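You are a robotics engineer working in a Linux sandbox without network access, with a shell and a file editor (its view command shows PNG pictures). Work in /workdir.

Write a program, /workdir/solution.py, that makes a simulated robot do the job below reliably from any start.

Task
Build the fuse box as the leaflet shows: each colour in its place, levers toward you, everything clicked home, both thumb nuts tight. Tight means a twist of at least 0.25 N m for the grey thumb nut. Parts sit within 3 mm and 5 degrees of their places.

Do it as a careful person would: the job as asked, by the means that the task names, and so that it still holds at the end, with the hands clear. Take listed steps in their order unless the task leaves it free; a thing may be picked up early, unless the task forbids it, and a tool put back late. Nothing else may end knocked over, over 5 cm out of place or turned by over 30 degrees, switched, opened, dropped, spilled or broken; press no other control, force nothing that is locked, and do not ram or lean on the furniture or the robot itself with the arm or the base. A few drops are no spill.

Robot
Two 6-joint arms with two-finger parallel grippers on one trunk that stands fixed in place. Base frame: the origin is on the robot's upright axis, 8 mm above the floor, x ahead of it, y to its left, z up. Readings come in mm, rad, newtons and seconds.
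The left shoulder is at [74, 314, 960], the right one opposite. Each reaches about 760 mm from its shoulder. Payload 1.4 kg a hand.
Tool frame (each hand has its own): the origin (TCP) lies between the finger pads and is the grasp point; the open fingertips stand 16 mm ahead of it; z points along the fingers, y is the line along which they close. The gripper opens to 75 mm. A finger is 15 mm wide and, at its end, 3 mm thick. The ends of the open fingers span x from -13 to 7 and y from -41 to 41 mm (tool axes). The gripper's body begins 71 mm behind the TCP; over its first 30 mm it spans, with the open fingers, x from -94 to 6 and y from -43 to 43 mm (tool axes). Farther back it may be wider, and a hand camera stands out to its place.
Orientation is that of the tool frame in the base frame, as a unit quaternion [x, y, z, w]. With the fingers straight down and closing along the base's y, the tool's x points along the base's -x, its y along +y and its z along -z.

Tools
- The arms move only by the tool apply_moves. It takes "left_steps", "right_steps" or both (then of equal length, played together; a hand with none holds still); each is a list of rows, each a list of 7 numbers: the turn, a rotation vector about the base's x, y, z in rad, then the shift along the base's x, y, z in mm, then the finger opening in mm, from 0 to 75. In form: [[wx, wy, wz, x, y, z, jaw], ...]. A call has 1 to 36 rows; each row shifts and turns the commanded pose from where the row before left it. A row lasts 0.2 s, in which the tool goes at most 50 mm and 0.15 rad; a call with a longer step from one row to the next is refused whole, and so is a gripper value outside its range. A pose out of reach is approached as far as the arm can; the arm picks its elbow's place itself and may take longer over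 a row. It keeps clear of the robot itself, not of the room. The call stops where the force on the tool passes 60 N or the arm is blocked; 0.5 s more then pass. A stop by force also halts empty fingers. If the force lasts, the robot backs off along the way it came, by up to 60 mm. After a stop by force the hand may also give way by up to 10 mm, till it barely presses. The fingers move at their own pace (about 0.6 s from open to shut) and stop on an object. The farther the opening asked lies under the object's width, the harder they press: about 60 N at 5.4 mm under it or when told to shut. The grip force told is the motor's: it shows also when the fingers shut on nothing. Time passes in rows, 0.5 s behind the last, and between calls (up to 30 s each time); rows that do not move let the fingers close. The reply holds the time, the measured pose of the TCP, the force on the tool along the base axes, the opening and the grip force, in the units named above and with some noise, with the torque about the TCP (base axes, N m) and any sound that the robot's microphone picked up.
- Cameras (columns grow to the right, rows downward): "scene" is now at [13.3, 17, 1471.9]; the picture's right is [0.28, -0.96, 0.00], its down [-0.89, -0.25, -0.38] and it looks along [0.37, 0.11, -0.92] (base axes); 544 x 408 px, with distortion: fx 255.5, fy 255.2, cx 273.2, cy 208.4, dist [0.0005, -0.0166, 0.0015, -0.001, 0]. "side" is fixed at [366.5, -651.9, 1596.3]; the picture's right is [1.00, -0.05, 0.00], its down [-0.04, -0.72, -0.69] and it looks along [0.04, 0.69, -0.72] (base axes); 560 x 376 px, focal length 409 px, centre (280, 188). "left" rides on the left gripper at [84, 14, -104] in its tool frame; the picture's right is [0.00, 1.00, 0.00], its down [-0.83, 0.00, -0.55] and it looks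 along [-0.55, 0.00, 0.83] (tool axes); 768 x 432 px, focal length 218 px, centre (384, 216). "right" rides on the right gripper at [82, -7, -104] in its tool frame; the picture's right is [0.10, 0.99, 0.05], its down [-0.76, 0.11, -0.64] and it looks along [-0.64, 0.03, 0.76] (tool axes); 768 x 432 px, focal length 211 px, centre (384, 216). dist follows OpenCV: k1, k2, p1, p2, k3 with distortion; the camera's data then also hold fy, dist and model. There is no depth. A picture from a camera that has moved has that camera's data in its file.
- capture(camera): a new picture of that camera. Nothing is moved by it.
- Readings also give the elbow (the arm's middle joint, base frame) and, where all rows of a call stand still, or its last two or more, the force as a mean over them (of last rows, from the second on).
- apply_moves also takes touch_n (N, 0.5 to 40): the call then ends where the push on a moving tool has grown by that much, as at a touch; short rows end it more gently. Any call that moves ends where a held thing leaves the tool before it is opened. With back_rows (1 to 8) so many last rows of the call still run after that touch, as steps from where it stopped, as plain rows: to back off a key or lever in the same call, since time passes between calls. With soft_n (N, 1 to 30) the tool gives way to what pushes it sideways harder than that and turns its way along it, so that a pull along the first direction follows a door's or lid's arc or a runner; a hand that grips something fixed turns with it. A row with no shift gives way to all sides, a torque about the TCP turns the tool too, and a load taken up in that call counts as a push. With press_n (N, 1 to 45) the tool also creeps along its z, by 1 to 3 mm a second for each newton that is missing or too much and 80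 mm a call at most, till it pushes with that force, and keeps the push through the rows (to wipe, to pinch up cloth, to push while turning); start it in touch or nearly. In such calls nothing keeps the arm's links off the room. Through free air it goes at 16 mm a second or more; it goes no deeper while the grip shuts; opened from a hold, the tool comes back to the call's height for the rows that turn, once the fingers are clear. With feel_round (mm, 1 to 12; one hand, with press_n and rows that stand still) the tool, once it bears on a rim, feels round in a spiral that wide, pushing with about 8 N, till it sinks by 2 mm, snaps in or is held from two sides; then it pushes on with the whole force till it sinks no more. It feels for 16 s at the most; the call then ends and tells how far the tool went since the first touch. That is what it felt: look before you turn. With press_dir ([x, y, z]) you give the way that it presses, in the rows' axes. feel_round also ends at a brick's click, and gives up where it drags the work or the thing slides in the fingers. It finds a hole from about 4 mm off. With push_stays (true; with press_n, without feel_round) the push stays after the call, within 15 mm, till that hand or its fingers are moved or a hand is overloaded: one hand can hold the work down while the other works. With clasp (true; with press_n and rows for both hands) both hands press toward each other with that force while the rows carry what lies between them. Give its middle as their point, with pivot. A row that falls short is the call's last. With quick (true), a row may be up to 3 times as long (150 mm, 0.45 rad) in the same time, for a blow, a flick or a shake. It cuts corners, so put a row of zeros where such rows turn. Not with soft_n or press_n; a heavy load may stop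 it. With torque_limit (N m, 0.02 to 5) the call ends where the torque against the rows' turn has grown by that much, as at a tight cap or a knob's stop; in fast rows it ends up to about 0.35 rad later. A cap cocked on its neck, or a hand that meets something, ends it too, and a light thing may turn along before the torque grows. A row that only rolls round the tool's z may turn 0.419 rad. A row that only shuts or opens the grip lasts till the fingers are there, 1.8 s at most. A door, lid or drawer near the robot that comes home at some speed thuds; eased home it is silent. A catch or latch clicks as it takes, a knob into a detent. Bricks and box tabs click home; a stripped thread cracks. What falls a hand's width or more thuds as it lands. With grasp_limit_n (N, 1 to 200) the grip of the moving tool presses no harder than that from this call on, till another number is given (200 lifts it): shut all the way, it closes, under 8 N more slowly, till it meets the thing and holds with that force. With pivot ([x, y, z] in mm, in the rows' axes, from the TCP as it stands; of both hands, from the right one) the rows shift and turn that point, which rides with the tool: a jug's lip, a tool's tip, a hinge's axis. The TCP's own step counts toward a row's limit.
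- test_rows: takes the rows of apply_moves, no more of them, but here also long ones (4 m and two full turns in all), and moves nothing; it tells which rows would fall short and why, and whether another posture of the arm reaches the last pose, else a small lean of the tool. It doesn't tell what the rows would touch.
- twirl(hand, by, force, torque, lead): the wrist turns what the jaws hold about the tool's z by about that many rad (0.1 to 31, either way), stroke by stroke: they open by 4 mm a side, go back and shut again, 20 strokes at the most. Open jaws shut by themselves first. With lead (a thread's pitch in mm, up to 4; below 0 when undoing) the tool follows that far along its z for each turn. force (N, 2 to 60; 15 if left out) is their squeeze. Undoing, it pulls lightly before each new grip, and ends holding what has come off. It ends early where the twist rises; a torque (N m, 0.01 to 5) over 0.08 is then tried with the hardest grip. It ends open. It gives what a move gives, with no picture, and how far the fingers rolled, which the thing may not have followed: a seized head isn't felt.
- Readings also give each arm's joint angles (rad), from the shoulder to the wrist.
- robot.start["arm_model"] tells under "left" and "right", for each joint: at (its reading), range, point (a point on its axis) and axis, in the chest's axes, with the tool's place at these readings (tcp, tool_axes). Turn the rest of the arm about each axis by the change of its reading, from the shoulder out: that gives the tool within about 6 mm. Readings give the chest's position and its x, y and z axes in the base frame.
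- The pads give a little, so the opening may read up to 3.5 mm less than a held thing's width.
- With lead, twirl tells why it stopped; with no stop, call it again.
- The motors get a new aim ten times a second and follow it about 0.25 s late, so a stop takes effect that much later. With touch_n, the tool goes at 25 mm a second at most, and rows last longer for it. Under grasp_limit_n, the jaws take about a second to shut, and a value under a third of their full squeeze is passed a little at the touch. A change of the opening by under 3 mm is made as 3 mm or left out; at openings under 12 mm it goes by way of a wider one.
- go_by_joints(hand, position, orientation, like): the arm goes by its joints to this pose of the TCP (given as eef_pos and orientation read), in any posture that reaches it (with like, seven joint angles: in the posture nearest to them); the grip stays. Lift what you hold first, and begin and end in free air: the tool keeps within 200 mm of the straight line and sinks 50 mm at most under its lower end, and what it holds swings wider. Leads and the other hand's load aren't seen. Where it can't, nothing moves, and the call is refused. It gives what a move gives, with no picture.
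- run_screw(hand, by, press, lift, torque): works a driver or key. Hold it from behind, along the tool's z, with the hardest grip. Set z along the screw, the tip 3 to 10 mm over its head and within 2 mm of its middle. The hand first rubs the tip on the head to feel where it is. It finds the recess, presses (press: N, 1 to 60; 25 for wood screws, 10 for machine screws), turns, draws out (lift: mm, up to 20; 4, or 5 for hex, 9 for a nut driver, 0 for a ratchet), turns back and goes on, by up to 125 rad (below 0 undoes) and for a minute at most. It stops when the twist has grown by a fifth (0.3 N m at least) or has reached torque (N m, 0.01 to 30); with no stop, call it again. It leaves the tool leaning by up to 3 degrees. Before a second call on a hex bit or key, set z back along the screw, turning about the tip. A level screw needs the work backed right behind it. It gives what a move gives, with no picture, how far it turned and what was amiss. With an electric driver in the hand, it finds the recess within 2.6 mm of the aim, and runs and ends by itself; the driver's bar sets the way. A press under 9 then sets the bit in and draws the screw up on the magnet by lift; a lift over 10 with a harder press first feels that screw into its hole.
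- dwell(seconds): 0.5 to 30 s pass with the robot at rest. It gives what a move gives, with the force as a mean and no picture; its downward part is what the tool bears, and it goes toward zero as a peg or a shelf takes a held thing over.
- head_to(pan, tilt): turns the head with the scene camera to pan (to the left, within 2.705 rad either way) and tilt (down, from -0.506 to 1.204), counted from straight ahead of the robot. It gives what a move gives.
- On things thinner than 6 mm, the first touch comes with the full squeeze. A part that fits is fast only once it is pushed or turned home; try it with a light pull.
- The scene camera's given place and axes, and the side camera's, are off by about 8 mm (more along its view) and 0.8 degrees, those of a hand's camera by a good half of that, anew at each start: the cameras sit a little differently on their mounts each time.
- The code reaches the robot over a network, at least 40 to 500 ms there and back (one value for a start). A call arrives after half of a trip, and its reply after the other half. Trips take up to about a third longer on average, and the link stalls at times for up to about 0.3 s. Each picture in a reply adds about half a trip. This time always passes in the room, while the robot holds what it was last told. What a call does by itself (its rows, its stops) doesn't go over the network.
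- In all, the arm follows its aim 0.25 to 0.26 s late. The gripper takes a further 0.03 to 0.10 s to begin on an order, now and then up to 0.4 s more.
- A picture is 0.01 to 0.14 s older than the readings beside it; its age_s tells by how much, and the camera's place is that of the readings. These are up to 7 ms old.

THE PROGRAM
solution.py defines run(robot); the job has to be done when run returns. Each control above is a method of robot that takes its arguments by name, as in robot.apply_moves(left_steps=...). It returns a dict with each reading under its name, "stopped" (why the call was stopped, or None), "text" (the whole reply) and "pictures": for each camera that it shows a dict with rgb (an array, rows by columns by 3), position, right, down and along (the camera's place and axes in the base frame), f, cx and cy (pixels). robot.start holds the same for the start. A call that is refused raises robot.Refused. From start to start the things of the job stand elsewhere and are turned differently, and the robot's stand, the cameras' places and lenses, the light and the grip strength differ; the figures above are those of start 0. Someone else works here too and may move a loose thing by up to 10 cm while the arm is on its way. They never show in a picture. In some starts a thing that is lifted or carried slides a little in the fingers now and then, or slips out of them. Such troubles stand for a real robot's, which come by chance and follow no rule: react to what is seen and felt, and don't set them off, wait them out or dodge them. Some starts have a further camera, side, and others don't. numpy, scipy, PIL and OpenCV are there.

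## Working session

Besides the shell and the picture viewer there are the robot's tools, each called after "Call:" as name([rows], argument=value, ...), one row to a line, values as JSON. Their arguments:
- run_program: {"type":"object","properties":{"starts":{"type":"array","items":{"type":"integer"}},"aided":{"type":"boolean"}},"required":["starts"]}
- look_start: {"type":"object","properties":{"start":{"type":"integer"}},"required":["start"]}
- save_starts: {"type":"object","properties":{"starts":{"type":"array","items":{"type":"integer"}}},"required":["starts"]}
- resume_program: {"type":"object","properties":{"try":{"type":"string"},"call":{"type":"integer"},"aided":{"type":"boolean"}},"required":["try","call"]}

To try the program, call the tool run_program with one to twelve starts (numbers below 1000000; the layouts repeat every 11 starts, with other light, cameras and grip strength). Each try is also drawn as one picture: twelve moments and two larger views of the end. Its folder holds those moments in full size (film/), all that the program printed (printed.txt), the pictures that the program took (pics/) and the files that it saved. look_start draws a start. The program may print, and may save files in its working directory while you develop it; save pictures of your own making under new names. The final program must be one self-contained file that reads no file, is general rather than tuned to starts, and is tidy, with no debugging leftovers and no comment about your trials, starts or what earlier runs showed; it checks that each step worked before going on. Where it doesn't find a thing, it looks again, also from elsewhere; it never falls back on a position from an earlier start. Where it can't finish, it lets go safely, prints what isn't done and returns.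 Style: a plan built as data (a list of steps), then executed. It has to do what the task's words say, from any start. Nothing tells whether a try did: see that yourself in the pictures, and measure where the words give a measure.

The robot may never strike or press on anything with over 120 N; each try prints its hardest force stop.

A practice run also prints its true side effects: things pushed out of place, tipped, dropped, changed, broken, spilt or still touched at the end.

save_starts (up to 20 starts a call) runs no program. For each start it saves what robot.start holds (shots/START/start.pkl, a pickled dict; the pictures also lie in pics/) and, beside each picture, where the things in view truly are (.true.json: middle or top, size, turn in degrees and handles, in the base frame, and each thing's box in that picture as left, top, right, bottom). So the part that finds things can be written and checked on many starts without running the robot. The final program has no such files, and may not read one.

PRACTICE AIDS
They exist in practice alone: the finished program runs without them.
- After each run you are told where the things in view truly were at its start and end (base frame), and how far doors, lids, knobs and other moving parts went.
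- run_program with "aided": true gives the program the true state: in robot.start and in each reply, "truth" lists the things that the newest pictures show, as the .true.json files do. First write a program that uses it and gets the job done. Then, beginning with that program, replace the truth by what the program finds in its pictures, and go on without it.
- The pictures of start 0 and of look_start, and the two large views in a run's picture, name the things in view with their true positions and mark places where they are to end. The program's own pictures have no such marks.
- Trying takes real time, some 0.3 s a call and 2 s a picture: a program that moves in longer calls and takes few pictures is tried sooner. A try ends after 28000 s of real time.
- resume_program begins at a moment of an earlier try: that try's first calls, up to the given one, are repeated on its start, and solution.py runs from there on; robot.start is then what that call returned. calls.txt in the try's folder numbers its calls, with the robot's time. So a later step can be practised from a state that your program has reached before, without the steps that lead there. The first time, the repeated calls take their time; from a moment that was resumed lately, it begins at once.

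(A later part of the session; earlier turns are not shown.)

```bash
cd /workdir; cat dev/tr.sh dev/nuts.py; for s in 34 35 36 38 39 42 52; do echo "== $s"; grep -e '!!' -e '##' -e push_home runs/026_start$s/trace.txt | cut -c1-110; done
```

```text
#!/bin/sh
# tr.sh RUN STARTS... : only troubles, with the line before
r=$1; shift
for s in "$@"; do echo "== $s"; grep -v -e "^   off" -e '!! nut \[' -e '!! final' /workdir/runs/0${r}_start$s/trace.txt | grep -B1 -E '!!|##|missing \[.+\]' --no-group-separator | sed -E 's/ c[0-9.]+//; s/\.0([],])/\1/g; s/!! [a-z ]*: (the )?/!! /' | cut -c1-${W:-110} | awk '!s[$0]++' | head -${N:-40}; done
import sys,re
for st in sys.argv[2:]:
    print('\n==',st,end='')
    for l in open(f'/workdir/runs/0{sys.argv[1]}_start{st}/trace.txt'):
        l=l.replace('np.float64','').strip()
        if '!! nut [' in l:
            v=re.findall(r'\[([^\]]*)\]',l); print(f" {float(v[3].split(',')[2]):.1f}/{round(100*float(v[1].split()[2]))}"+('S' if 'stopped' in l else ''),end='')
        elif '!! final' in l: print(' F',' '.join(str(round(100*float(x))) for x in re.findall(r'\(([-0-9.]+)\)',l)),end=';')
        elif ' nut' in l and 'cover' not in l: print('\n'+l[:75],end='')
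== 34
[99] !! grommet: the grommet has slid in the fingers
[318] !! earth bar: the earth bar does not go into its place
[320] !! earth bar: the earth bar is not where it was
[365] !! switch: the switch is not where it was
[952] !! brown busbar: no way to bring it is found
[1004] !! brown busbar: the brown busbar is not where it was
[1137] !! cover: the fingers do not get round the nut
[1173] !! cover: the cover has slid in the fingers
[1351] !! nut [-0.12  0.06  0.08] [5. 1. 3.] 26.0 False [-1.3,-0.3,15.7] [20.9,-176.3,-2.2] [-1.3,3.9,0.2] [-0
[1356] !! nut [-0.08 -0.01  0.04] [5. 1. 0.] 26.0 False [-1.4,-0.3,16.3] [20.7,-177.7,-2.6] [-1.6,3.8,0.2] [-0
[1361] !! nut [-0.06  0.1   0.04] [4. 0. 1.] 25.6 False [-1.4,-0.3,16.9] [20.6,-178.4,-2.4] [-1.8,3.9,0.2] [-0
[1367] !! nut [-0.11  0.13  0.  ] [4. 1. 1.] 25.9 False [-1.4,-0.2,17.6] [-20.7,178.5,3.1] [-1.8,4.2,0.1] [-0.
[1372] !! nut [-0.13  0.12  0.02] [ 5.  1. -0.] 26.2 False [-1.4,-0.2,18.0] [-20.6,177.9,2.8] [-2.1,4.2,0.1] [
[1377] !! nut [-0.15  0.17  0.  ] [7. 1. 1.] 25.6 False [-1.4,-0.1,18.5] [-20.7,177.5,2.7] [-2.4,4.3,0.1] [-0.
[1382] !! nut [-0.07 -0.13  0.08] [3. 0. 1.] 25.6 False [-1.4,-0.1,19.0] [-20.6,177.4,2.7] [-2.6,4.6,0.1] [-0.
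[1387] !! nut [-0.08  0.   -0.01] [2. 0. 0.] 25.9 False [-1.4,-0.1,19.4] [-20.9,177.3,3.0] [-2.8,4.7,0.1] [-0.
[1392] !! nut [-0.1   0.06  0.  ] [7. 1. 1.] 25.8 False [-1.4,-0.1,19.9] [-20.7,177.2,2.7] [-2.9,4.9,0.1] [-0.
[1397] !! nut [-0.15  0.19  0.03] [7. 1. 1.] 25.6 False [-1.5,-0.1,20.3] [-20.8,177.2,2.9] [-3.1,5.0,0.1] [-0.
[1402] !! nut [-0.05  0.01  0.06] [6. 0. 1.] 25.7 False [-1.5,-0.0,20.8] [-20.7,177.3,3.0] [-3.2,5.1,0.0] [-0.
[1409] !! nut [ 0.03 -0.13  0.02] [ 0.  0. -2.] 25.9 False [-1.6,-0.0,21.1] [-20.6,177.5,2.9] [-3.4,5.2,0.0] [
[1414] !! nut [ 0.08 -0.03  0.  ] [-2. -1. -1.] 25.4 False [-1.6,0.0,21.5] [-20.6,177.4,2.6] [-3.5,5.3,0.0] [-
[1420] !! nut [-0.11  0.13  0.17] [7. 1. 0.] 25.9 False [-1.6,-0.0,21.9] [-21.0,177.4,2.7] [-3.7,5.4,-0.0] [-0
[1425] !! nut [-0.04  0.06  0.25] [5. 0. 0.] 25.8 True [-1.6,0.0,22.3] [-21.0,177.4,2.5] [-3.7,5.6,-0.0] [-0.3
[1450] !! final [0.0, 0.0, 0.0, np.float64(0.2), np.float64(0.32), np.float64(0.32), np.float64(0.28), np.floa
[1504] !! nut [0.02 0.11 0.06] [-1. -2. -0.] 25.6 False [1.3,-0.1,14.0] [-79.2,-130.5,19.9] [-4.5,6.0,-0.1] [-
[1509] !! nut [-0.07  0.01  0.03] [-9. -1. -0.] 25.6 False [1.5,0.1,14.2] [-79.2,-130.7,20.5] [-4.6,6.1,-0.1] 
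[1514] !! nut [-0.01 -0.14  0.09] [-8. -1.  0.] 25.4 False [1.8,0.3,14.5] [-79.4,-131.0,20.6] [-4.7,6.1,-0.1] 
[1520] !! nut [0.12 0.08 0.05] [-7. -1. -0.] 25.6 False [2.1,0.4,14.9] [-79.3,-131.3,20.6] [-4.8,6.1,-0.1] [-0
[1525] !! nut [0.06 0.17 0.04] [-4. -1.  0.] 25.6 False [2.4,0.6,15.2] [-79.5,-131.2,20.7] [-4.9,6.1,-0.1] [-0
[1531] !! nut [-0.01  0.1  -0.03] [-4. -1.  0.] 25.4 False [2.6,0.7,15.6] [-79.5,-131.4,20.7] [-4.9,6.0,-0.1] 
[1537] !! nut [-0.08 -0.02  0.05] [-9. -0. -0.] 25.4 False [2.9,0.8,16.0] [-79.4,-131.4,20.7] [-4.9,6.0,-0.1] 
[1542] !! nut [-0.04  0.11  0.07] [-2. -2.  0.] 25.4 False [3.2,0.9,16.3] [-79.4,-131.3,20.9] [-5.0,6.1,-0.1] 
[1547] !! nut [-0.08  0.12  0.07] [-7. -1.  0.] 25.4 False [3.5,0.9,16.7] [-79.5,-131.3,21.1] [-4.9,5.8,-0.1] 
[1552] !! nut [-0.05 -0.01  0.06] [-8. -1.  0.] 25.4 False [3.7,0.9,17.1] [-79.3,-131.5,20.8] [-5.0,6.0,-0.0] 
[1557] !! nut [-0.06  0.1   0.04] [-7. -1. -0.] 25.6 False [4.0,1.0,17.5] [-79.4,-131.4,21.0] [-5.1,6.1,-0.1] 
[1563] !! nut [-0.01  0.16  0.  ] [ 0. -1. -0.] 25.6 False [4.1,0.9,17.8] [-79.6,-131.7,21.1] [-5.1,6.0,-0.0] 
[1569] !! nut [0.03 0.   0.02] [-7. -1. -0.] 25.6 False [4.3,0.9,18.2] [-79.5,-131.3,21.0] [-5.0,5.8,-0.0] [-0
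[1575] !! nut [ 0.04 -0.06  0.03] [-9. -0.  0.] 25.6 False [4.4,0.9,18.5] [-79.6,-131.3,21.2] [-5.1,5.9,-0.0] 
[1580] !! nut [0.16 0.13 0.  ] [-1. -2.  1.] 25.4 False [4.6,0.8,18.8] [-79.7,-131.3,21.5] [-5.2,5.8,-0.0] [-0
[1586] !! nut [0.08 0.13 0.18] [-9. -0. -0.] 25.9 False [4.8,0.9,19.2] [-79.6,-131.3,21.6] [-5.2,5.9,-0.0] [-0
[1591] !! nut [-0.02  0.2   0.18] [-6. -0. -0.] 25.9 False [4.7,0.9,19.3] [-79.7,-131.5,21.8] [-5.4,5.9,-0.0] 
[1597] !! nut [0.02 0.13 0.2 ] [-9. -1. -0.] 25.9 True [4.7,0.8,19.3] [-79.9,-131.6,21.7] [-5.4,5.9,-0.0] [-0.
[1613] !! final [0.0, 0.0, 0.0, np.float64(0.2), np.float64(0.39), np.float64(0.34), np.float64(0.36), np.floa
## calls 1619 cpu 248
== 35
[845] !! cover: the nut is not where it was
[1064] !! nut [-0.01 -0.06  0.07] [-2.  1. -0.] 25.9 False [-1.2,-0.3,14.2] [-105.7,-142.5,-0.8] [-1.1,3.3,0.4
[1069] !! nut [ 0.   -0.02  0.06] [ 2. -0.  2.] 25.6 False [-1.2,-0.4,14.3] [-105.5,-142.2,-0.8] [-1.4,3.5,0.4
[1074] !! nut [-0.07  0.1   0.02] [ 7. -1.  0.] 25.6 False [-1.2,-0.4,14.6] [-105.5,-141.8,-0.3] [-1.4,3.7,0.4
[1079] !! nut [-0.08  0.16  0.  ] [ 6. -1.  2.] 25.9 False [-1.2,-0.4,14.9] [-105.4,-141.5,0.4] [-1.6,3.9,0.4]
[1084] !! nut [-0.15  0.07  0.  ] [ 6. -1.  2.] 25.9 False [-1.2,-0.6,15.1] [-104.9,-141.5,0.8] [-2.0,4.2,0.5]
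[1089] !! nut [-0.11  0.25  0.04] [ 7. -1.  1.] 25.3 False [-1.3,-0.6,15.5] [-105.0,-141.5,0.6] [-2.0,4.4,0.5]
[1094] !! nut [ 0.05 -0.09  0.05] [-1.  0.  1.] 25.6 False [-1.4,-0.7,15.7] [-104.4,-141.1,0.4] [-2.1,4.6,0.5]
[1100] !! nut [0.02 0.03 0.05] [ 3. -1.  1.] 25.9 False [-1.4,-0.7,15.8] [-104.5,-140.9,0.3] [-2.5,4.7,0.5] [-
[1105] !! nut [-0.1   0.02  0.  ] [ 7. -1.  2.] 25.5 False [-1.5,-0.8,16.2] [-104.4,-141.0,-0.4] [-2.7,5.0,0.5
[1110] !! nut [ 0.04 -0.03 -0.05] [ 3. -1.  2.] 25.5 False [-1.5,-0.7,16.6] [-104.5,-140.7,0.6] [-2.6,5.1,0.5]
[1115] !! nut [-0.01  0.01  0.  ] [ 7. -1.  1.] 25.9 False [-1.6,-0.8,16.7] [-104.1,-140.6,0.6] [-2.8,5.1,0.4]
[1120] !! nut [-0.05 -0.02  0.05] [ 2. -0.  1.] 25.9 False [-1.6,-0.8,17.1] [-104.3,-140.3,0.8] [-2.9,5.4,0.4]
[1126] !! nut [-0.18  0.1   0.03] [ 7. -0.  1.] 25.3 False [-1.6,-0.9,17.2] [-104.0,-140.4,0.6] [-3.4,5.6,0.4]
[1131] !! nut [-0.03  0.13  0.03] [ 3. -1.  2.] 25.6 False [-1.7,-0.9,17.8] [-104.5,-140.1,0.1] [-3.3,5.7,0.4]
[1136] !! nut [-0.04  0.11  0.06] [ 6. -0.  1.] 25.9 False [-1.7,-1.1,18.1] [-104.1,-140.0,-0.1] [-3.6,5.8,0.4
[1141] !! nut [ 0.   -0.07  0.16] [ 6. -2.  1.] 25.3 False [-1.7,-1.1,18.7] [-104.3,-139.6,-0.5] [-3.5,6.0,0.4
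[1146] !! nut [ 0.03 -0.16  0.11] [ 5. -1.  1.] 25.3 False [-1.7,-1.1,18.9] [-104.2,-139.5,-0.1] [-3.7,6.2,0.4
[1151] !! nut [ 0.02 -0.01  0.13] [ 6. -2.  1.] 25.3 True [-1.7,-1.1,19.1] [-104.3,-139.4,-0.4] [-3.8,6.3,0.4]
[1177] !! final [0.0, 0.0, 0.0, np.float64(0.17), np.float64(0.24), np.float64(0.29), np.float64(0.32), np.flo
[1235] !! nut [0.06 0.19 0.04] [-2. -0.  2.] 25.8 False [1.3,-0.6,13.1] [-91.7,-117.7,27.5] [-3.6,7.0,0.5] [-0
[1240] !! nut [-0.04 -0.02  0.06] [-7.  0.  0.] 25.5 False [1.5,-0.7,13.2] [-92.1,-118.1,27.3] [-3.6,7.0,0.5] 
[1245] !! nut [0.08 0.03 0.02] [-5. -0.  0.] 25.9 False [1.8,-0.7,13.4] [-92.6,-118.0,27.2] [-3.7,7.0,0.5] [-0
[1250] !! nut [-0.03  0.07  0.03] [-8.  1. -0.] 26.2 False [2.0,-0.6,13.6] [-93.1,-117.5,27.2] [-3.6,7.1,0.6] 
[1255] !! nut [-0.07  0.16  0.02] [-1.  0. -0.] 25.6 False [2.2,-0.6,14.0] [-92.9,-117.7,27.3] [-3.6,7.0,0.5] 
[1260] !! nut [0.03 0.07 0.06] [-4. -0. -3.] 25.5 False [2.4,-0.6,14.2] [-93.0,-117.5,27.4] [-3.7,7.1,0.6] [-0
[1265] !! nut [-0.03  0.04  0.03] [-5. -0. -0.] 25.9 False [2.5,-0.6,14.4] [-93.0,-117.3,27.4] [-3.7,6.9,0.6] 
[1270] !! nut [ 0.03 -0.03  0.09] [-5.  1. -0.] 26.1 False [2.7,-0.6,14.6] [-93.2,-117.4,27.5] [-3.7,7.1,0.6] 
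[1276] !! nut [-0.04  0.07  0.01] [-7.  1. -5.] 25.5 False [2.9,-0.6,14.9] [-93.3,-117.4,27.6] [-3.8,7.1,0.6] 
[1282] !! nut [ 0.   -0.09  0.02] [-2. -1. -1.] 25.8 False [3.0,-0.5,15.0] [-93.2,-117.3,27.7] [-3.8,7.1,0.6] 
[1287] !! nut [-0.08 -0.07  0.06] [-6.  1.  0.] 26.1 False [3.2,-0.5,15.3] [-93.2,-117.4,27.8] [-3.8,6.9,0.6] 
[1292] !! nut [-0.05  0.14  0.  ] [-6.  2. -0.] 25.8 False [3.4,-0.5,15.5] [-93.3,-117.4,27.8] [-3.8,6.9,0.6] 
[1298] !! nut [-0.06 -0.03  0.04] [-6.  1. -0.] 25.3 False [3.5,-0.7,15.8] [-93.3,-117.2,28.1] [-3.7,6.9,0.6] 
[1303] !! nut [-0.02 -0.19  0.09] [-7.  1. -2.] 25.9 False [3.7,-0.7,15.9] [-93.5,-117.1,28.1] [-3.7,6.9,0.6] 
[1308] !! nut [0.09 0.03 0.04] [-6.  1.  0.] 26.1 False [3.8,-0.7,16.2] [-93.5,-117.3,28.6] [-3.8,6.8,0.6] [-0
[1313] !! nut [-0.07  0.07  0.03] [-6.  1. -0.] 25.6 False [3.9,-0.8,16.3] [-93.4,-117.4,29.1] [-3.8,6.9,0.6] 
[1318] !! nut [0.04 0.06 0.07] [-6.  1.  0.] 25.6 False [4.0,-0.9,16.5] [-93.5,-117.5,29.3] [-3.8,6.8,0.6] [-0
[1323] !! nut [-0.06 -0.01 -0.01] [-6.  1.  0.] 25.9 False [4.1,-0.9,16.7] [-93.6,-117.5,29.3] [-3.8,6.9,0.6] 
[1329] !! nut [-0.03  0.1   0.  ] [-6.  1. -0.] 26.2 False [4.4,-1.0,17.1] [-93.3,-117.1,29.1] [-3.8,6.8,0.6] 
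[1334] !! nut [ 0.01  0.06 -0.02] [-7.  1.  0.] 25.5 False [4.6,-1.1,17.5] [-93.6,-116.7,28.3] [-3.8,6.9,0.6] 
[1339] !! nut [-0.03  0.07  0.06] [-6.  1. -0.] 25.6 False [4.8,-1.0,17.7] [-93.7,-116.7,27.9] [-3.8,6.8,0.6] 
[1345] !! nut [0.01 0.01 0.04] [-5. -1. -3.] 25.9 False [5.1,-1.1,18.0] [-93.7,-116.8,27.8] [-3.9,6.7,0.6] [-0
[1350] !! nut [-0.06  0.04  0.01] [-7.  0. -4.] 25.9 False [5.2,-1.2,18.3] [-93.7,-116.5,27.8] [-3.8,6.7,0.6] 
[1355] !! nut [0.04 0.1  0.19] [-7.  1.  0.] 25.9 True [5.3,-1.3,18.5] [-93.9,-116.6,27.7] [-3.9,6.7,0.6] [-0.
[1370] !! final [0.0, 0.0, 0.0, np.float64(0.1), np.float64(0.27), np.float64(0.24), np.float64(0.3), np.float
## calls 1376 cpu 163
== 36
[208] !! switch: the switch is not where it was
[364] !! blue: the blue has slid in the fingers
[768] !! green: the green is not where it was
[974] !! blue busbar: the fingers do not get round the nut
[998] !! blue busbar: the fingers do not get round the nut
[1121] !! cover: the nut is another way round
[1125] !! cover: the nut is another way round
[1127] !! cover: the nut is another way round
[1131] !! cover: the nut is another way round
[1134] !! cover: the nut is another way round
[1136] !! cover: the nut is not where it was
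[1245] !! nut: no way to bring it is found
[1307] !! nut [-0.21  0.32  0.04] [-3.  2. -0.] 24.4 False [4.0,-0.3,14.0] [115.4,-89.5,-49.0] [-4.6,6.2,0.3] 
[1312] !! nut [-0.04  0.34  0.12] [ 0. -1. -0.] 24.7 False [4.1,-0.2,14.1] [115.6,-89.3,-48.8] [-3.8,5.7,0.3] 
[1318] !! nut [-0.02  0.25  0.02] [-4.  1. -0.] 24.7 False [4.3,-0.1,14.3] [115.6,-89.2,-49.0] [-3.8,5.5,0.3] 
[1324] !! nut [-0.13  0.35  0.08] [-3.  1. -0.] 24.2 False [4.5,0.0,14.5] [115.7,-89.1,-48.9] [-3.9,5.4,0.3] [
[1330] !! nut [-0.28  0.26  0.01] [-4.  3.  0.] 24.2 False [4.8,0.1,14.7] [115.9,-89.0,-48.4] [-4.0,5.2,0.3] [
[1336] !! nut [-0.19  0.17  0.02] [-3.  2.  0.] 24.7 False [4.9,0.2,14.8] [115.7,-89.0,-48.5] [-4.1,5.0,0.3] [
[1342] !! nut [-0.1   0.22  0.09] [-4.  2.  0.] 25.0 False [5.3,0.3,15.0] [115.6,-89.1,-48.4] [-4.3,4.8,0.3] [
[1348] !! nut [-0.04  0.2   0.11] [-1.  1. -0.] 24.7 False [5.5,0.4,15.2] [115.7,-89.1,-48.2] [-4.6,4.7,0.3] [
[1354] !! nut [-0.05  0.21  0.08] [-3.  2.  0.] 24.2 False [5.7,0.5,15.3] [115.5,-89.2,-48.6] [-4.3,4.4,0.3] [
[1360] !! nut [-0.27  0.29  0.04] [-3.  3. -0.] 24.2 False [6.0,0.7,15.6] [115.7,-89.4,-48.4] [-5.0,4.5,0.3] [
[1366] !! nut [-0.18  0.25  0.03] [-3.  2.  0.] 24.7 False [6.1,0.7,15.7] [115.7,-89.3,-48.5] [-4.8,4.4,0.3] [
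[1372] !! nut [-0.15  0.32  0.16] [-3.  3.  0.] 24.2 False [6.4,0.8,15.9] [115.8,-89.5,-48.6] [-4.6,4.2,0.3] [
[1378] !! nut [-0.22  0.26  0.14] [-3.  2. -0.] 24.2 False [6.5,1.0,16.0] [116.0,-89.5,-48.4] [-5.1,4.4,0.3] [
[1384] !! nut [-0.2   0.18  0.04] [-3.  3.  0.] 24.4 False [6.7,1.1,16.2] [116.0,-89.6,-48.3] [-5.2,4.2,0.3] [
[1390] !! nut [-0.13  0.31  0.16] [-2.  2.  0.] 24.7 False [6.9,1.2,16.4] [116.2,-89.9,-48.6] [-5.1,4.0,0.3] [
[1396] !! nut [-0.21  0.38  0.25] [-5.  2. -0.] 25.0 True [7.2,1.3,16.5] [116.1,-89.8,-48.8] [-5.4,3.9,0.3] [-
[1409] !! final [0.0, 0.0, 0.0, np.float64(0.06), np.float64(0.0), np.float64(0.06), np.float64(0.05), np.floa
[1415] !! nut [-0.19  0.34  0.18] [-4.  2. -0.] 25.0 False [7.4,1.4,16.8] [116.0,-89.3,-48.7] [-5.2,3.8,0.3] [
[1421] !! nut [-0.05  0.32  0.1 ] [ 5. -0.  0.] 24.7 False [7.5,1.5,16.9] [115.9,-89.0,-48.8] [-5.6,3.7,0.3] [
[1427] !! nut [-0.05  0.31  0.12] [-3.  2.  0.] 24.2 False [7.7,1.6,17.1] [115.9,-89.1,-49.1] [-5.6,3.5,0.3] [
[1433] !! nut [-0.03  0.4   0.3 ] [-0.  0.  1.] 24.4 True [7.9,1.7,17.3] [116.0,-89.1,-49.0] [-5.5,3.4,0.3] [-
[1447] !! final [0.0, 0.0, 0.0, np.float64(0.2), np.float64(0.2), np.float64(0.32), np.float64(0.4), np.float6
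[1477] !! nut: the fingers do not get round the nut
[1477] !! nut: no way to bring it is found
[1509] !! nut: the fingers do not get round the nut
[1509] !! nut: no way to bring it is found
[1554] !! nut: it is not in sight
[1576] !! nut: stopped in row 9 (left hand): the held thing left the tool
[1599] !! nut: the nut has slid in the fingers
[1613] !! nut: the nut is not where it was
[1677] !! nut [-0.04  0.16  0.05] [-1. -1. -0.] 24.7 False [2.4,-0.1,15.7] [-125.8,-95.4,32.0] [-7.7,2.9,0.2] 
[1682] !! nut [-0.07  0.07  0.08] [ 1. -0. -0.] 24.4 False [2.5,-0.1,16.0] [-126.3,-95.7,31.9] [-7.8,2.8,0.2] 
[1687] !! nut [0.01 0.04 0.08] [ 0. -1.  0.] 24.2 False [2.6,-0.0,16.4] [-126.7,-95.8,32.0] [-7.9,2.7,0.2] [-0
[1692] !! nut [-0.04  0.19  0.06] [ 0. -1. -0.] 24.4 False [2.7,-0.0,16.7] [-127.1,-96.0,31.6] [-7.9,2.7,0.2] 
[1698] !! nut [-0.13  0.12  0.09] [-4. -2. -1.] 24.4 False [2.8,0.0,17.0] [-127.4,-96.2,31.3] [-7.8,2.7,0.2] [
[1703] !! nut [-0.18  0.1   0.03] [-4. -3. -0.] 24.2 False [2.9,0.0,17.4] [-127.6,-96.5,31.5] [-7.7,2.6,0.2] [
[1708] !! nut [-0.1   0.12  0.07] [-5. -3.  0.] 24.2 False [2.9,-0.0,17.7] [-127.7,-96.6,31.3] [-7.7,2.7,0.1] 
[1713] !! nut [0.06 0.27 0.01] [-4. -3. -1.] 24.4 False [2.9,0.0,18.0] [-127.6,-96.6,31.6] [-7.6,2.6,0.1] [-0.
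[1718] !! nut [-0.03  0.22  0.07] [-4. -3. -0.] 24.4 False [3.0,0.0,18.4] [-127.7,-96.6,31.5] [-7.5,2.7,0.1] [
[1724] !! nut [-0.12  0.03  0.1 ] [-5. -2. -1.] 24.2 False [3.0,0.1,18.8] [-127.9,-96.6,31.5] [-7.3,2.7,0.1] [
[1729] !! nut [0.01 0.1  0.07] [-6. -3. -0.] 24.2 False [3.0,0.1,19.1] [-127.9,-96.6,31.7] [-7.3,2.7,0.1] [-0.
[1734] !! nut [-0.01  0.22  0.05] [ 2. -1. -0.] 24.4 False [3.1,0.1,19.4] [-128.0,-96.7,31.8] [-7.2,2.8,0.1] [
< truncated lines 162-164 >
...# calls 1776 cpu 315
== 38
[150] !! switch: the fingers do not get round the switch
[158] !! switch: the fingers do not get round the switch
[836] !! brown busbar: no way to bring it is found
[1299] !! cover: the cover does not go into its place
[1564] !! cover: the cover does not go into its place
[1834] !! cover: the cover does not go into its place
[1871] !! cover: the cover has slid in the fingers
[2119] !! cover: stopped in row 23 (left hand): the held thing left the tool
[2119] !! cover: the cover has slipped out
[2385] !! cover: the cover does not go into its place
[2649] !! cover: the cover does not go into its place
[2902] !! cover: the cover does not go into its place
## failed cover 2902
## calls 2905 cpu 347
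== 39
[44] !! grommet: the grommet is not where it was
[46] !! grommet: the grommet is not where it was
[257] !! grommet: the grommet has slid in the fingers
[372] !! grommet: the fingers shut to 0.0 mm, not 35.4 mm
[714] !! blue: stopped in row 6 (right hand): the held thing left the tool
[714] !! blue: the blue has slipped out
[1423] !! nut [-0.02 -0.13  0.01] [-7.  1.  0.] 25.9 False [-0.3,-0.3,14.7] [153.6,-86.8,-14.9] [-0.7,6.8,0.3]
[1428] !! nut [ 0.04 -0.15  0.03] [-7.  2. -3.] 26.3 False [-0.4,-0.2,15.1] [154.0,-87.2,-14.1] [-0.6,6.8,0.3]
[1433] !! nut [0.06 0.15 0.08] [0. 0. 1.] 25.9 False [-0.4,-0.1,15.5] [154.6,-87.3,-13.8] [-0.9,6.8,0.3] [-0.2
[1439] !! nut [-0.02  0.18  0.01] [-0.  0.  1.] 25.6 False [-0.4,-0.1,16.1] [154.9,-87.5,-13.3] [-0.9,6.9,0.3]
[1444] !! nut [ 0.03 -0.17  0.07] [-5.  1.  0.] 25.9 False [-0.4,-0.1,16.6] [155.1,-87.6,-13.2] [-1.0,6.9,0.2]
[1449] !! nut [-0.08 -0.07  0.03] [-8.  2. -0.] 26.3 False [-0.4,-0.0,17.1] [155.2,-87.8,-12.5] [-1.1,7.1,0.2]
[1454] !! nut [-0.05  0.09  0.02] [ 5. -1.  2.] 25.6 False [-0.4,0.0,17.5] [155.4,-88.0,-11.8] [-1.1,7.0,0.2] 
[1459] !! nut [-0.15  0.    0.07] [-3.  1.  0.] 25.9 False [-0.3,0.0,17.8] [155.4,-88.1,-11.2] [-1.4,7.1,0.2] 
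[1464] !! nut [-0.06  0.19  0.07] [ 4. -1.  1.] 25.9 False [-0.3,0.0,18.2] [155.5,-88.2,-11.0] [-1.4,7.1,0.2] 
[1469] !! nut [-0.1   0.12  0.06] [ 5. -0.  1.] 25.9 False [-0.4,0.1,18.7] [155.6,-88.3,-10.4] [-1.5,7.0,0.2] 
[1474] !! nut [ 0.05 -0.1   0.03] [-4.  1.  0.] 25.6 False [-0.4,0.0,19.3] [155.4,-88.3,-10.0] [-1.5,7.2,0.1] 
[1479] !! nut [-0.05 -0.07  0.03] [-4.  2. -0.] 25.9 False [-0.4,-0.0,19.6] [155.4,-88.2,-10.1] [-1.5,7.2,0.1]
[1484] !! nut [ 0.01 -0.13  0.02] [-4.  1. -0.] 25.9 False [-0.5,0.0,19.9] [155.5,-88.0,-10.1] [-1.7,7.3,0.1] 
[1489] !! nut [-0.02  0.05  0.02] [ 7. -1.  1.] 25.6 False [-0.5,0.0,20.4] [155.6,-88.0,-9.7] [-1.7,7.4,0.1] [
[1494] !! nut [0.   0.31 0.13] [ 1. -0.  1.] 25.9 False [-0.5,-0.0,20.9] [155.4,-88.2,-9.0] [-1.6,7.4,0.1] [-0
[1500] !! nut [-0.03 -0.07  0.23] [ 7. -2.  1.] 25.9 True [-0.5,-0.1,21.2] [155.6,-88.1,-8.6] [-1.8,7.4,0.0] [
[1512] !! final [0.0, 0.0, 0.0, np.float64(0.3), np.float64(0.36), np.float64(0.4), np.float64(0.39), np.float
[1577] !! nut [-0.1   0.17  0.01] [-5. -5.  0.] 25.9 False [2.1,0.2,12.8] [-54.1,-131.3,19.1] [-2.6,7.8,0.1] [
[1583] !! nut [-0.04  0.04  0.06] [-5. -5.  0.] 25.6 False [2.3,0.2,13.1] [-54.1,-131.4,19.3] [-2.6,7.8,0.1] [
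[1588] !! nut [-0.22 -0.01  0.  ] [-7. -5. -0.] 25.9 False [2.4,0.3,13.2] [-54.4,-131.6,19.5] [-2.6,7.6,0.1] [
[1593] !! nut [-0.08 -0.09  0.05] [-6. -5.  1.] 26.3 False [2.6,0.3,13.5] [-54.3,-131.7,19.5] [-2.6,7.6,0.1] [
[1598] !! nut [-0.06  0.06  0.1 ] [-5. -4.  0.] 26.3 False [2.8,0.4,13.6] [-54.6,-131.6,19.6] [-2.6,7.7,0.2] [
[1603] !! nut [-0.2   0.01  0.04] [-7. -5.  0.] 25.6 False [2.9,0.5,13.7] [-54.7,-131.7,19.7] [-2.6,7.6,0.2] [
[1608] !! nut [-0.22 -0.04  0.04] [-6. -5.  1.] 25.9 False [3.2,0.4,14.0] [-54.6,-131.6,19.6] [-2.5,7.7,0.2] [
[1613] !! nut [0.03 0.04 0.1 ] [-2. -2.  1.] 25.9 False [3.3,0.5,14.2] [-54.8,-131.8,19.5] [-2.5,7.7,0.2] [-0.
[1618] !! nut [-0.12  0.02  0.04] [-4. -3.  0.] 25.9 False [3.4,0.5,14.4] [-54.5,-132.0,20.0] [-2.6,7.6,0.2] [
[1623] !! nut [-0.17 -0.03  0.05] [-5. -4.  0.] 25.9 False [3.7,0.4,14.6] [-54.7,-132.0,19.6] [-2.5,7.7,0.2] [
[1628] !! nut [0.04 0.05 0.03] [ 0. -1.  1.] 25.6 False [3.8,0.5,14.8] [-54.8,-131.9,19.5] [-2.6,7.7,0.2] [-0.
[1633] !! nut [-0.2  -0.06  0.09] [-5. -5.  0.] 25.9 False [3.9,0.5,15.0] [-54.8,-131.9,19.5] [-2.5,7.8,0.2] [
[1638] !! nut [-0.11 -0.01  0.01] [-7. -5.  1.] 25.9 False [4.2,0.5,15.2] [-55.0,-131.9,19.3] [-2.5,7.8,0.2] [
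[1643] !! nut [-0.11 -0.05  0.05] [-6. -5. -0.] 25.9 False [4.3,0.5,15.3] [-54.9,-131.9,19.5] [-2.5,7.7,0.2] [
[1648] !! nut [ 0.14 -0.17  0.05] [-7. -6.  1.] 25.9 False [4.5,0.6,15.6] [-55.1,-131.8,19.3] [-2.5,7.8,0.2] [
[1653] !! nut [-0.07  0.02  0.07] [-6. -4.  0.] 25.6 False [4.7,0.6,15.8] [-54.9,-131.8,19.5] [-2.4,7.8,0.3] [
[1658] !! nut [-0.18  0.07 -0.05] [-4. -3.  1.] 25.9 False [4.9,0.6,16.0] [-55.1,-131.9,19.6] [-2.4,7.8,0.3] [
[1663] !! nut [-0.14  0.08  0.  ] [-5. -4.  1.] 25.9 False [5.0,0.6,16.2] [-55.1,-131.9,19.7] [-2.4,7.8,0.3] [
[1668] !! nut [-0.14  0.13 -0.02] [-2. -2.  1.] 25.9 False [5.2,0.6,16.5] [-55.0,-131.9,19.8] [-2.4,7.8,0.3] [
[1673] !! nut [ 0.08 -0.01  0.04] [-3. -3. -0.] 25.6 False [5.4,0.6,16.7] [-54.9,-131.9,19.6] [-2.4,7.9,0.3] [
[1678] !! nut [-0.15 -0.03  0.02] [-6. -5.  0.] 25.9 False [5.4,0.6,16.9] [-55.1,-131.9,19.6] [-2.3,8.0,0.3] [
[1683] !! nut [-0.13  0.14  0.01] [2. 1. 2.] 25.9 False [5.7,0.5,17.1] [-55.1,-131.9,19.6] [-2.3,8.0,0.3] [-0.
[1688] !! nut [-0.13  0.11  0.01] [-5. -4.  0.] 25.9 False [5.8,0.5,17.3] [-55.4,-132.0,19.6] [-2.3,8.0,0.3] [
[1693] !! nut [-0.23  0.16 -0.04] [-5. -4.  1.] 25.6 False [5.9,0.4,17.7] [-55.3,-131.9,19.4] [-2.2,8.0,0.3] [
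[1698] !! nut [-0.03 -0.13  0.08] [-7. -6.  0.] 25.6 False [6.0,0.4,17.8] [-55.5,-131.9,19.7] [-2.2,8.0,0.3] [
[1704] !! nut [-0.06  0.01  0.07] [-3. -3. -0.] 25.9 False [6.1,0.3,18.1] [-55.3,-131.8,19.7] [-2.1,8.0,0.3] [
[1709] !! nut [0.11 0.02 0.28] [-7. -6.  1.] 25.9 True [6.2,0.3,18.4] [-55.4,-131.9,19.7] [-2.1,8.0,0.3] [-0.2
[1727] !! final [0.0, 0.0, 0.0, np.float64(0.13), np.float64(0.23), np.float64(0.38), np.float64(0.25), np.flo
## calls 1735 cpu 206
== 42
[632] !! orange: stopped in row 2 (left hand): the held thing left the tool
[632] !! orange: the orange has slipped out
[884] !! blue busbar: stopped in row 8 (right hand): the held thing left the tool
[884] !! blue busbar: the blue busbar has slipped out
[1115] !! nut: the nut is another way round
[1127] !! nut: the nut is not where it was
[1180] !! nut [ 0.05 -0.07  0.01] [ 5. -0.  0.] 24.7 False [-1.3,-0.3,15.7] [-178.5,-0.3,6.1] [-7.2,5.4,0.2] [
[1186] !! nut [ 0.03 -0.03  0.06] [ 3. -0.  0.] 24.3 False [-1.3,-0.2,16.3] [-178.5,-0.3,5.0] [-7.9,6.0,0.2] [
[1192] !! nut [-0.04 -0.01  0.03] [5. 0. 0.] 24.3 False [-1.3,-0.3,17.0] [-178.6,-0.3,3.4] [-8.2,6.4,0.2] [-0.
[1198] !! nut [-0.09  0.13  0.01] [7. 0. 0.] 24.7 False [-1.2,-0.3,17.6] [-178.6,-0.1,1.8] [-8.7,6.7,0.2] [-0.
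[1203] !! nut [-0.1   0.    0.01] [4. 1. 0.] 24.3 False [-1.2,-0.4,18.2] [-178.5,-0.5,0.9] [-9.0,7.0,0.2] [-0.
[1210] !! nut [0.   0.09 0.05] [5. 1. 0.] 24.3 False [-1.2,-0.3,18.6] [-178.5,-0.5,-0.3] [-9.4,7.3,0.2] [-0.3,
[1216] !! nut [0.02 0.04 0.05] [7. 0. 2.] 24.3 False [-1.2,-0.3,19.2] [-178.5,-0.6,-1.0] [-9.7,7.6,0.2] [-0.3,
[1221] !! nut [-0.06  0.03  0.04] [ 7.  1. -0.] 24.7 False [-1.2,-0.4,19.7] [-178.6,-0.6,-1.5] [-10.2,7.9,0.1]
[1226] !! nut [ 0.08 -0.03  0.  ] [ 6.  1. -0.] 24.3 False [-1.2,-0.3,20.1] [-178.3,-0.5,-1.7] [-10.6,8.3,0.1]
[1231] !! nut [-0.02  0.16  0.  ] [7. 0. 1.] 24.3 False [-1.2,-0.2,20.6] [-178.4,-0.4,-2.2] [-10.8,8.6,0.1] [-
[1237] !! nut [-0.13  0.09  0.04] [7. 1. 2.] 24.3 False [-1.2,-0.2,21.0] [-178.1,-0.7,-2.3] [-11.0,8.9,0.1] [-
[1243] !! nut [-0.21  0.15  0.  ] [5. 1. 1.] 23.9 False [-1.2,-0.2,21.4] [-178.3,-0.5,-2.2] [-11.4,9.1,0.1] [-
[1248] !! nut [0.02 0.05 0.03] [8. 0. 1.] 24.3 False [-1.2,-0.2,21.9] [-178.1,-0.6,-2.3] [-11.5,9.4,0.1] [-0.3
[1253] !! nut [0.02 0.02 0.15] [ 3.  0. -0.] 24.3 False [-1.2,-0.1,22.4] [-178.2,-0.6,-2.3] [-11.9,9.6,0.1] [-
[1259] !! nut [-0.11  0.07  0.11] [7. 0. 2.] 24.3 False [-1.2,-0.1,22.6] [-178.0,-0.8,-2.6] [-12.1,9.8,0.1] [-
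[1264] !! nut [-0.05  0.11  0.16] [7. 0. 2.] 24.3 False [-1.2,-0.1,22.8] [-177.8,-0.7,-2.7] [-12.2,10.1,0.1] [
[1269] !! nut [-0.04  0.03  0.2 ] [ 2. -0. -0.] 24.3 True [-1.2,-0.1,22.8] [-177.9,-0.7,-2.5] [-12.4,10.2,0.0]
[1300] !! final [0.0, 0.0, 0.0, np.float64(0.26), np.float64(0.24), np.float64(0.26), np.float64(0.33), np.flo
[1358] !! nut [ 0.    0.03 -0.02] [-1. -0.  1.] 24.3 False [2.1,0.2,14.2] [-74.4,-127.5,21.8] [-13.3,11.5,-0.1
[1363] !! nut [-0.08  0.02  0.02] [-6. -1. -0.] 24.7 False [2.2,0.3,14.3] [-74.1,-128.0,22.1] [-13.2,11.4,-0.1
[1368] !! nut [0.   0.01 0.  ] [-7. -1. -1.] 24.3 False [2.5,0.3,14.5] [-74.1,-128.1,22.4] [-13.4,11.5,-0.0] [
[1373] !! nut [-0.07 -0.03  0.07] [-8. -1. -0.] 24.7 False [2.6,0.4,14.8] [-73.7,-128.3,22.7] [-13.3,11.2,-0.0
[1378] !! nut [-0.06  0.12  0.01] [-6. -2. -0.] 24.3 False [2.8,0.5,15.1] [-73.6,-128.7,22.9] [-13.3,11.1,-0.0
[1383] !! nut [-0.06 -0.02  0.03] [-7. -1. -1.] 24.7 False [2.9,0.6,15.2] [-73.3,-128.8,23.3] [-13.4,11.1,-0.0
[1389] !! nut [-0.05 -0.06  0.06] [-8. -2. -1.] 24.3 False [3.2,0.6,15.6] [-73.1,-129.0,23.4] [-13.4,11.0,-0.0
[1394] !! nut [-0.12  0.04  0.02] [-6. -0.  0.] 24.7 False [3.4,0.7,15.8] [-72.9,-129.2,23.5] [-13.6,11.0,-0.0
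[1399] !! nut [0.05 0.09 0.06] [-7. -0. -0.] 24.3 False [3.7,0.8,16.1] [-72.8,-129.1,23.5] [-13.5,10.9,-0.0] [
[1404] !! nut [0.08 0.06 0.04] [-6. -2. -1.] 24.7 False [4.0,0.8,16.4] [-72.7,-129.1,23.4] [-13.6,11.0,-0.0] [
[1409] !! nut [0.01 0.15 0.02] [-5. -2. -2.] 23.9 False [4.2,0.8,16.8] [-72.9,-129.2,23.0] [-13.5,10.7,-0.0] [
[1414] !! nut [-0.06 -0.05  0.02] [-5. -2. -2.] 24.3 False [4.4,0.8,17.1] [-72.8,-129.2,22.8] [-13.7,10.7,-0.0
[1420] !! nut [0.01 0.   0.04] [-6. -2. -0.] 24.3 False [4.7,0.8,17.4] [-72.7,-129.1,22.6] [-13.7,10.7,-0.0] [
[1426] !! nut [0.03 0.02 0.02] [-6. -1. -2.] 24.3 False [4.8,0.7,17.6] [-72.6,-129.1,22.5] [-13.7,10.4,-0.0] [
[1432] !! nut [0.12 0.15 0.01] [-1. -1. -1.] 24.3 False [5.0,0.7,18.0] [-72.5,-128.9,22.3] [-13.8,10.4,-0.0] [
[1437] !! nut [-0.04 -0.02  0.02] [-5. -1. -2.] 24.3 False [5.2,0.6,18.3] [-72.5,-129.0,22.1] [-13.8,10.4,-0.0
[1443] !! nut [0.03 0.06 0.22] [-6. -1. -0.] 24.3 True [5.4,0.6,18.5] [-72.4,-129.0,22.2] [-13.9,10.4,-0.0] [-
[1460] !! final [0.0, 0.0, 0.0, np.float64(0.24), np.float64(0.1), np.float64(0.16), np.float64(0.15), np.floa
## calls 1466 cpu 257
== 52
[882] !! nut [ 0.13 -0.05 -0.03] [4. 0. 1.] 25.5 False [-1.4,-0.0,14.4] [-123.9,-126.5,4.1] [-1.4,0.8,0.3] [-0
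[888] !! nut [-0.03 -0.03 -0.02] [6. 1. 2.] 25.2 False [-1.4,0.0,14.9] [-123.8,-126.4,3.5] [-1.8,0.8,0.3] [-0.
[893] !! nut [0.01 0.05 0.05] [2. 1. 1.] 25.5 False [-1.4,0.0,15.4] [-123.8,-126.6,3.0] [-2.0,0.9,0.3] [-0.1,0
[898] !! nut [-0.11  0.    0.04] [7. 2. 1.] 25.9 False [-1.5,0.0,16.0] [-123.9,-126.8,2.3] [-2.1,1.1,0.3] [-0.
[903] !! nut [-0.1   0.1  -0.01] [7. 1. 1.] 25.2 False [-1.5,-0.0,16.4] [-124.0,-126.9,1.5] [-2.4,1.2,0.3] [-0
[908] !! nut [-0.07  0.11  0.  ] [6. 1. 0.] 25.5 False [-1.5,-0.0,16.9] [-124.0,-127.0,1.2] [-2.6,1.4,0.3] [-0
[913] !! nut [-0.09  0.1   0.04] [6. 1. 0.] 25.9 False [-1.6,-0.0,17.4] [-124.2,-127.2,1.1] [-2.6,1.5,0.2] [-0
[918] !! nut [ 0.02 -0.05  0.  ] [-2.  0. -0.] 25.5 False [-1.6,-0.1,17.9] [-124.2,-127.3,0.5] [-2.6,1.6,0.2] 
[924] !! nut [-0.06 -0.13  0.07] [3. 0. 2.] 25.2 False [-1.6,-0.1,18.3] [-124.3,-127.3,0.2] [-2.9,1.7,0.2] [-0
[929] !! nut [-0.1   0.15  0.03] [6. 1. 2.] 25.5 False [-1.7,-0.1,18.8] [-124.4,-127.3,-0.3] [-3.0,2.0,0.2] [-
[934] !! nut [ 0.05 -0.07  0.04] [-1.  0.  0.] 25.5 False [-1.6,-0.1,19.4] [-124.7,-127.2,-0.7] [-3.1,2.0,0.2]
[940] !! nut [-0.09  0.05 -0.01] [7. 1. 0.] 25.2 False [-1.6,-0.1,19.8] [-124.9,-127.4,-0.7] [-3.3,2.1,0.2] [-
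[945] !! nut [ 0.02 -0.03  0.03] [6. 0. 1.] 25.2 False [-1.6,-0.1,20.3] [-124.8,-127.5,-1.3] [-3.4,2.2,0.2] [-
[950] !! nut [-0.05  0.09  0.03] [5. 1. 1.] 25.5 False [-1.7,-0.1,20.7] [-124.8,-127.5,-1.3] [-3.6,2.3,0.1] [-
[956] !! nut [ 0.   -0.01  0.02] [6. 0. 1.] 25.2 False [-1.7,-0.1,21.1] [-124.8,-127.5,-1.6] [-3.7,2.4,0.1] [-
[961] !! nut [ 0.05 -0.08  0.14] [ 4.  1. -0.] 25.5 False [-1.8,-0.1,21.5] [-125.1,-127.3,-1.7] [-3.8,2.6,0.1]
[966] !! nut [0.02 0.07 0.16] [6. 1. 0.] 25.5 False [-1.8,-0.2,21.7] [-124.9,-127.3,-1.9] [-3.9,2.6,0.1] [-0.2
[971] !! nut [ 0.   -0.06  0.16] [6. 1. 2.] 25.5 True [-1.8,-0.3,21.8] [-125.0,-127.4,-2.4] [-4.0,2.7,0.1] [-0
[988] !! final [0.0, 0.0, 0.0, np.float64(0.25), np.float64(0.24), np.float64(0.27), np.float64(0.34), np.floa
[996] !! nut: the nut is not where it was
[1056] !! nut: the right arm fell short
[1067] !! nut [-0.07  0.07  0.04] [ 3. -0. -0.] 25.2 False [-0.9,-0.2,14.4] [-83.9,-149.4,6.6] [-4.8,3.2,-0.0]
[1072] !! nut [-0.11  0.11  0.03] [-4.  2.  0.] 25.5 False [-0.9,-0.2,14.8] [-83.7,-149.9,6.3] [-4.8,3.5,-0.0]
[1077] !! nut [-0.1   0.16  0.02] [ 3. -1.  0.] 25.9 False [-0.9,-0.2,15.2] [-83.6,-150.1,6.6] [-5.0,3.7,-0.0]
[1082] !! nut [-0.01  0.16  0.03] [-2.  1.  0.] 25.2 False [-0.9,-0.1,15.6] [-83.5,-150.4,6.6] [-5.0,3.9,-0.0]
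[1087] !! nut [0.02 0.17 0.04] [ 4. -2.  1.] 25.5 False [-0.9,-0.2,16.1] [-83.2,-150.7,6.2] [-4.9,4.1,-0.0] [-
[1092] !! nut [-0.01  0.16  0.05] [ 7. -3.  1.] 25.9 False [-0.9,-0.2,16.5] [-83.1,-150.8,6.5] [-5.1,4.1,-0.0]
[1097] !! nut [-0.03  0.18  0.03] [ 5. -2.  2.] 25.5 False [-0.8,-0.1,17.0] [-83.4,-151.3,6.0] [-5.1,4.2,-0.0]
[1102] !! nut [-0.02 -0.05 -0.03] [-1. -0.  0.] 25.2 False [-0.8,-0.2,17.4] [-83.2,-151.6,6.1] [-5.2,4.4,-0.0]
[1107] !! nut [-0.05  0.15  0.02] [ 1. -1.  0.] 25.5 False [-0.7,-0.2,18.0] [-83.0,-151.8,6.3] [-5.1,4.4,-0.0]
[1112] !! nut [-0.09 -0.08  0.02] [-3.  1.  0.] 25.5 False [-0.7,-0.2,18.3] [-82.9,-152.0,6.5] [-5.2,4.5,-0.0]
[1117] !! nut [-0.02  0.13  0.  ] [-0. -0.  0.] 25.2 False [-0.7,-0.1,18.7] [-83.0,-152.1,6.6] [-5.3,4.6,-0.0]
[1122] !! nut [-0.06 -0.07  0.05] [ 6. -3. -0.] 25.2 False [-0.7,-0.1,19.0] [-82.9,-152.1,6.7] [-5.3,4.6,-0.0]
[1127] !! nut [0.06 0.16 0.03] [ 6. -3.  1.] 25.5 False [-0.7,-0.2,19.5] [-82.9,-152.4,6.4] [-5.3,4.7,-0.0] [-
[1132] !! nut [-0.08 -0.01  0.05] [-0.  0. -0.] 25.5 False [-0.6,-0.2,20.0] [-82.9,-152.5,6.1] [-5.3,4.7,-0.0]
[1137] !! nut [0.01 0.2  0.03] [ 7. -4.  1.] 25.2 False [-0.6,-0.2,20.4] [-82.9,-152.7,5.9] [-5.3,4.8,-0.0] [-
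[1142] !! nut [0.07 0.1  0.07] [-3.  1.  0.] 25.2 False [-0.6,-0.3,20.9] [-82.9,-152.7,5.7] [-5.3,4.8,-0.1] [-
[1149] !! nut: stopped in row 14 (left hand): the held thing left the tool
[1158] !! nut [-0.03  0.06  0.12] [-5.  2.  0.] 25.5 False [2.6,-0.4,20.1] [-76.5,-140.3,14.5] [-5.3,4.7,-0.1]
[1163] !! nut [0.04 0.03 0.16] [-8.  1.  0.] 25.5 False [2.7,-0.5,20.2] [-76.4,-139.9,13.9] [-5.2,4.7,-0.1] [-
[1168] !! nut [0.03 0.14 0.2 ] [ 1. -1.  1.] 25.5 True [2.8,-0.5,20.2] [-76.2,-139.7,14.1] [-5.2,4.7,-0.1] [-0
[1182] !! final [0.0, 0.0, 0.0, np.float64(0.37), np.float64(0.4), np.float64(0.37), np.float64(0.32), np.floa
## calls 1188 cpu 144
```

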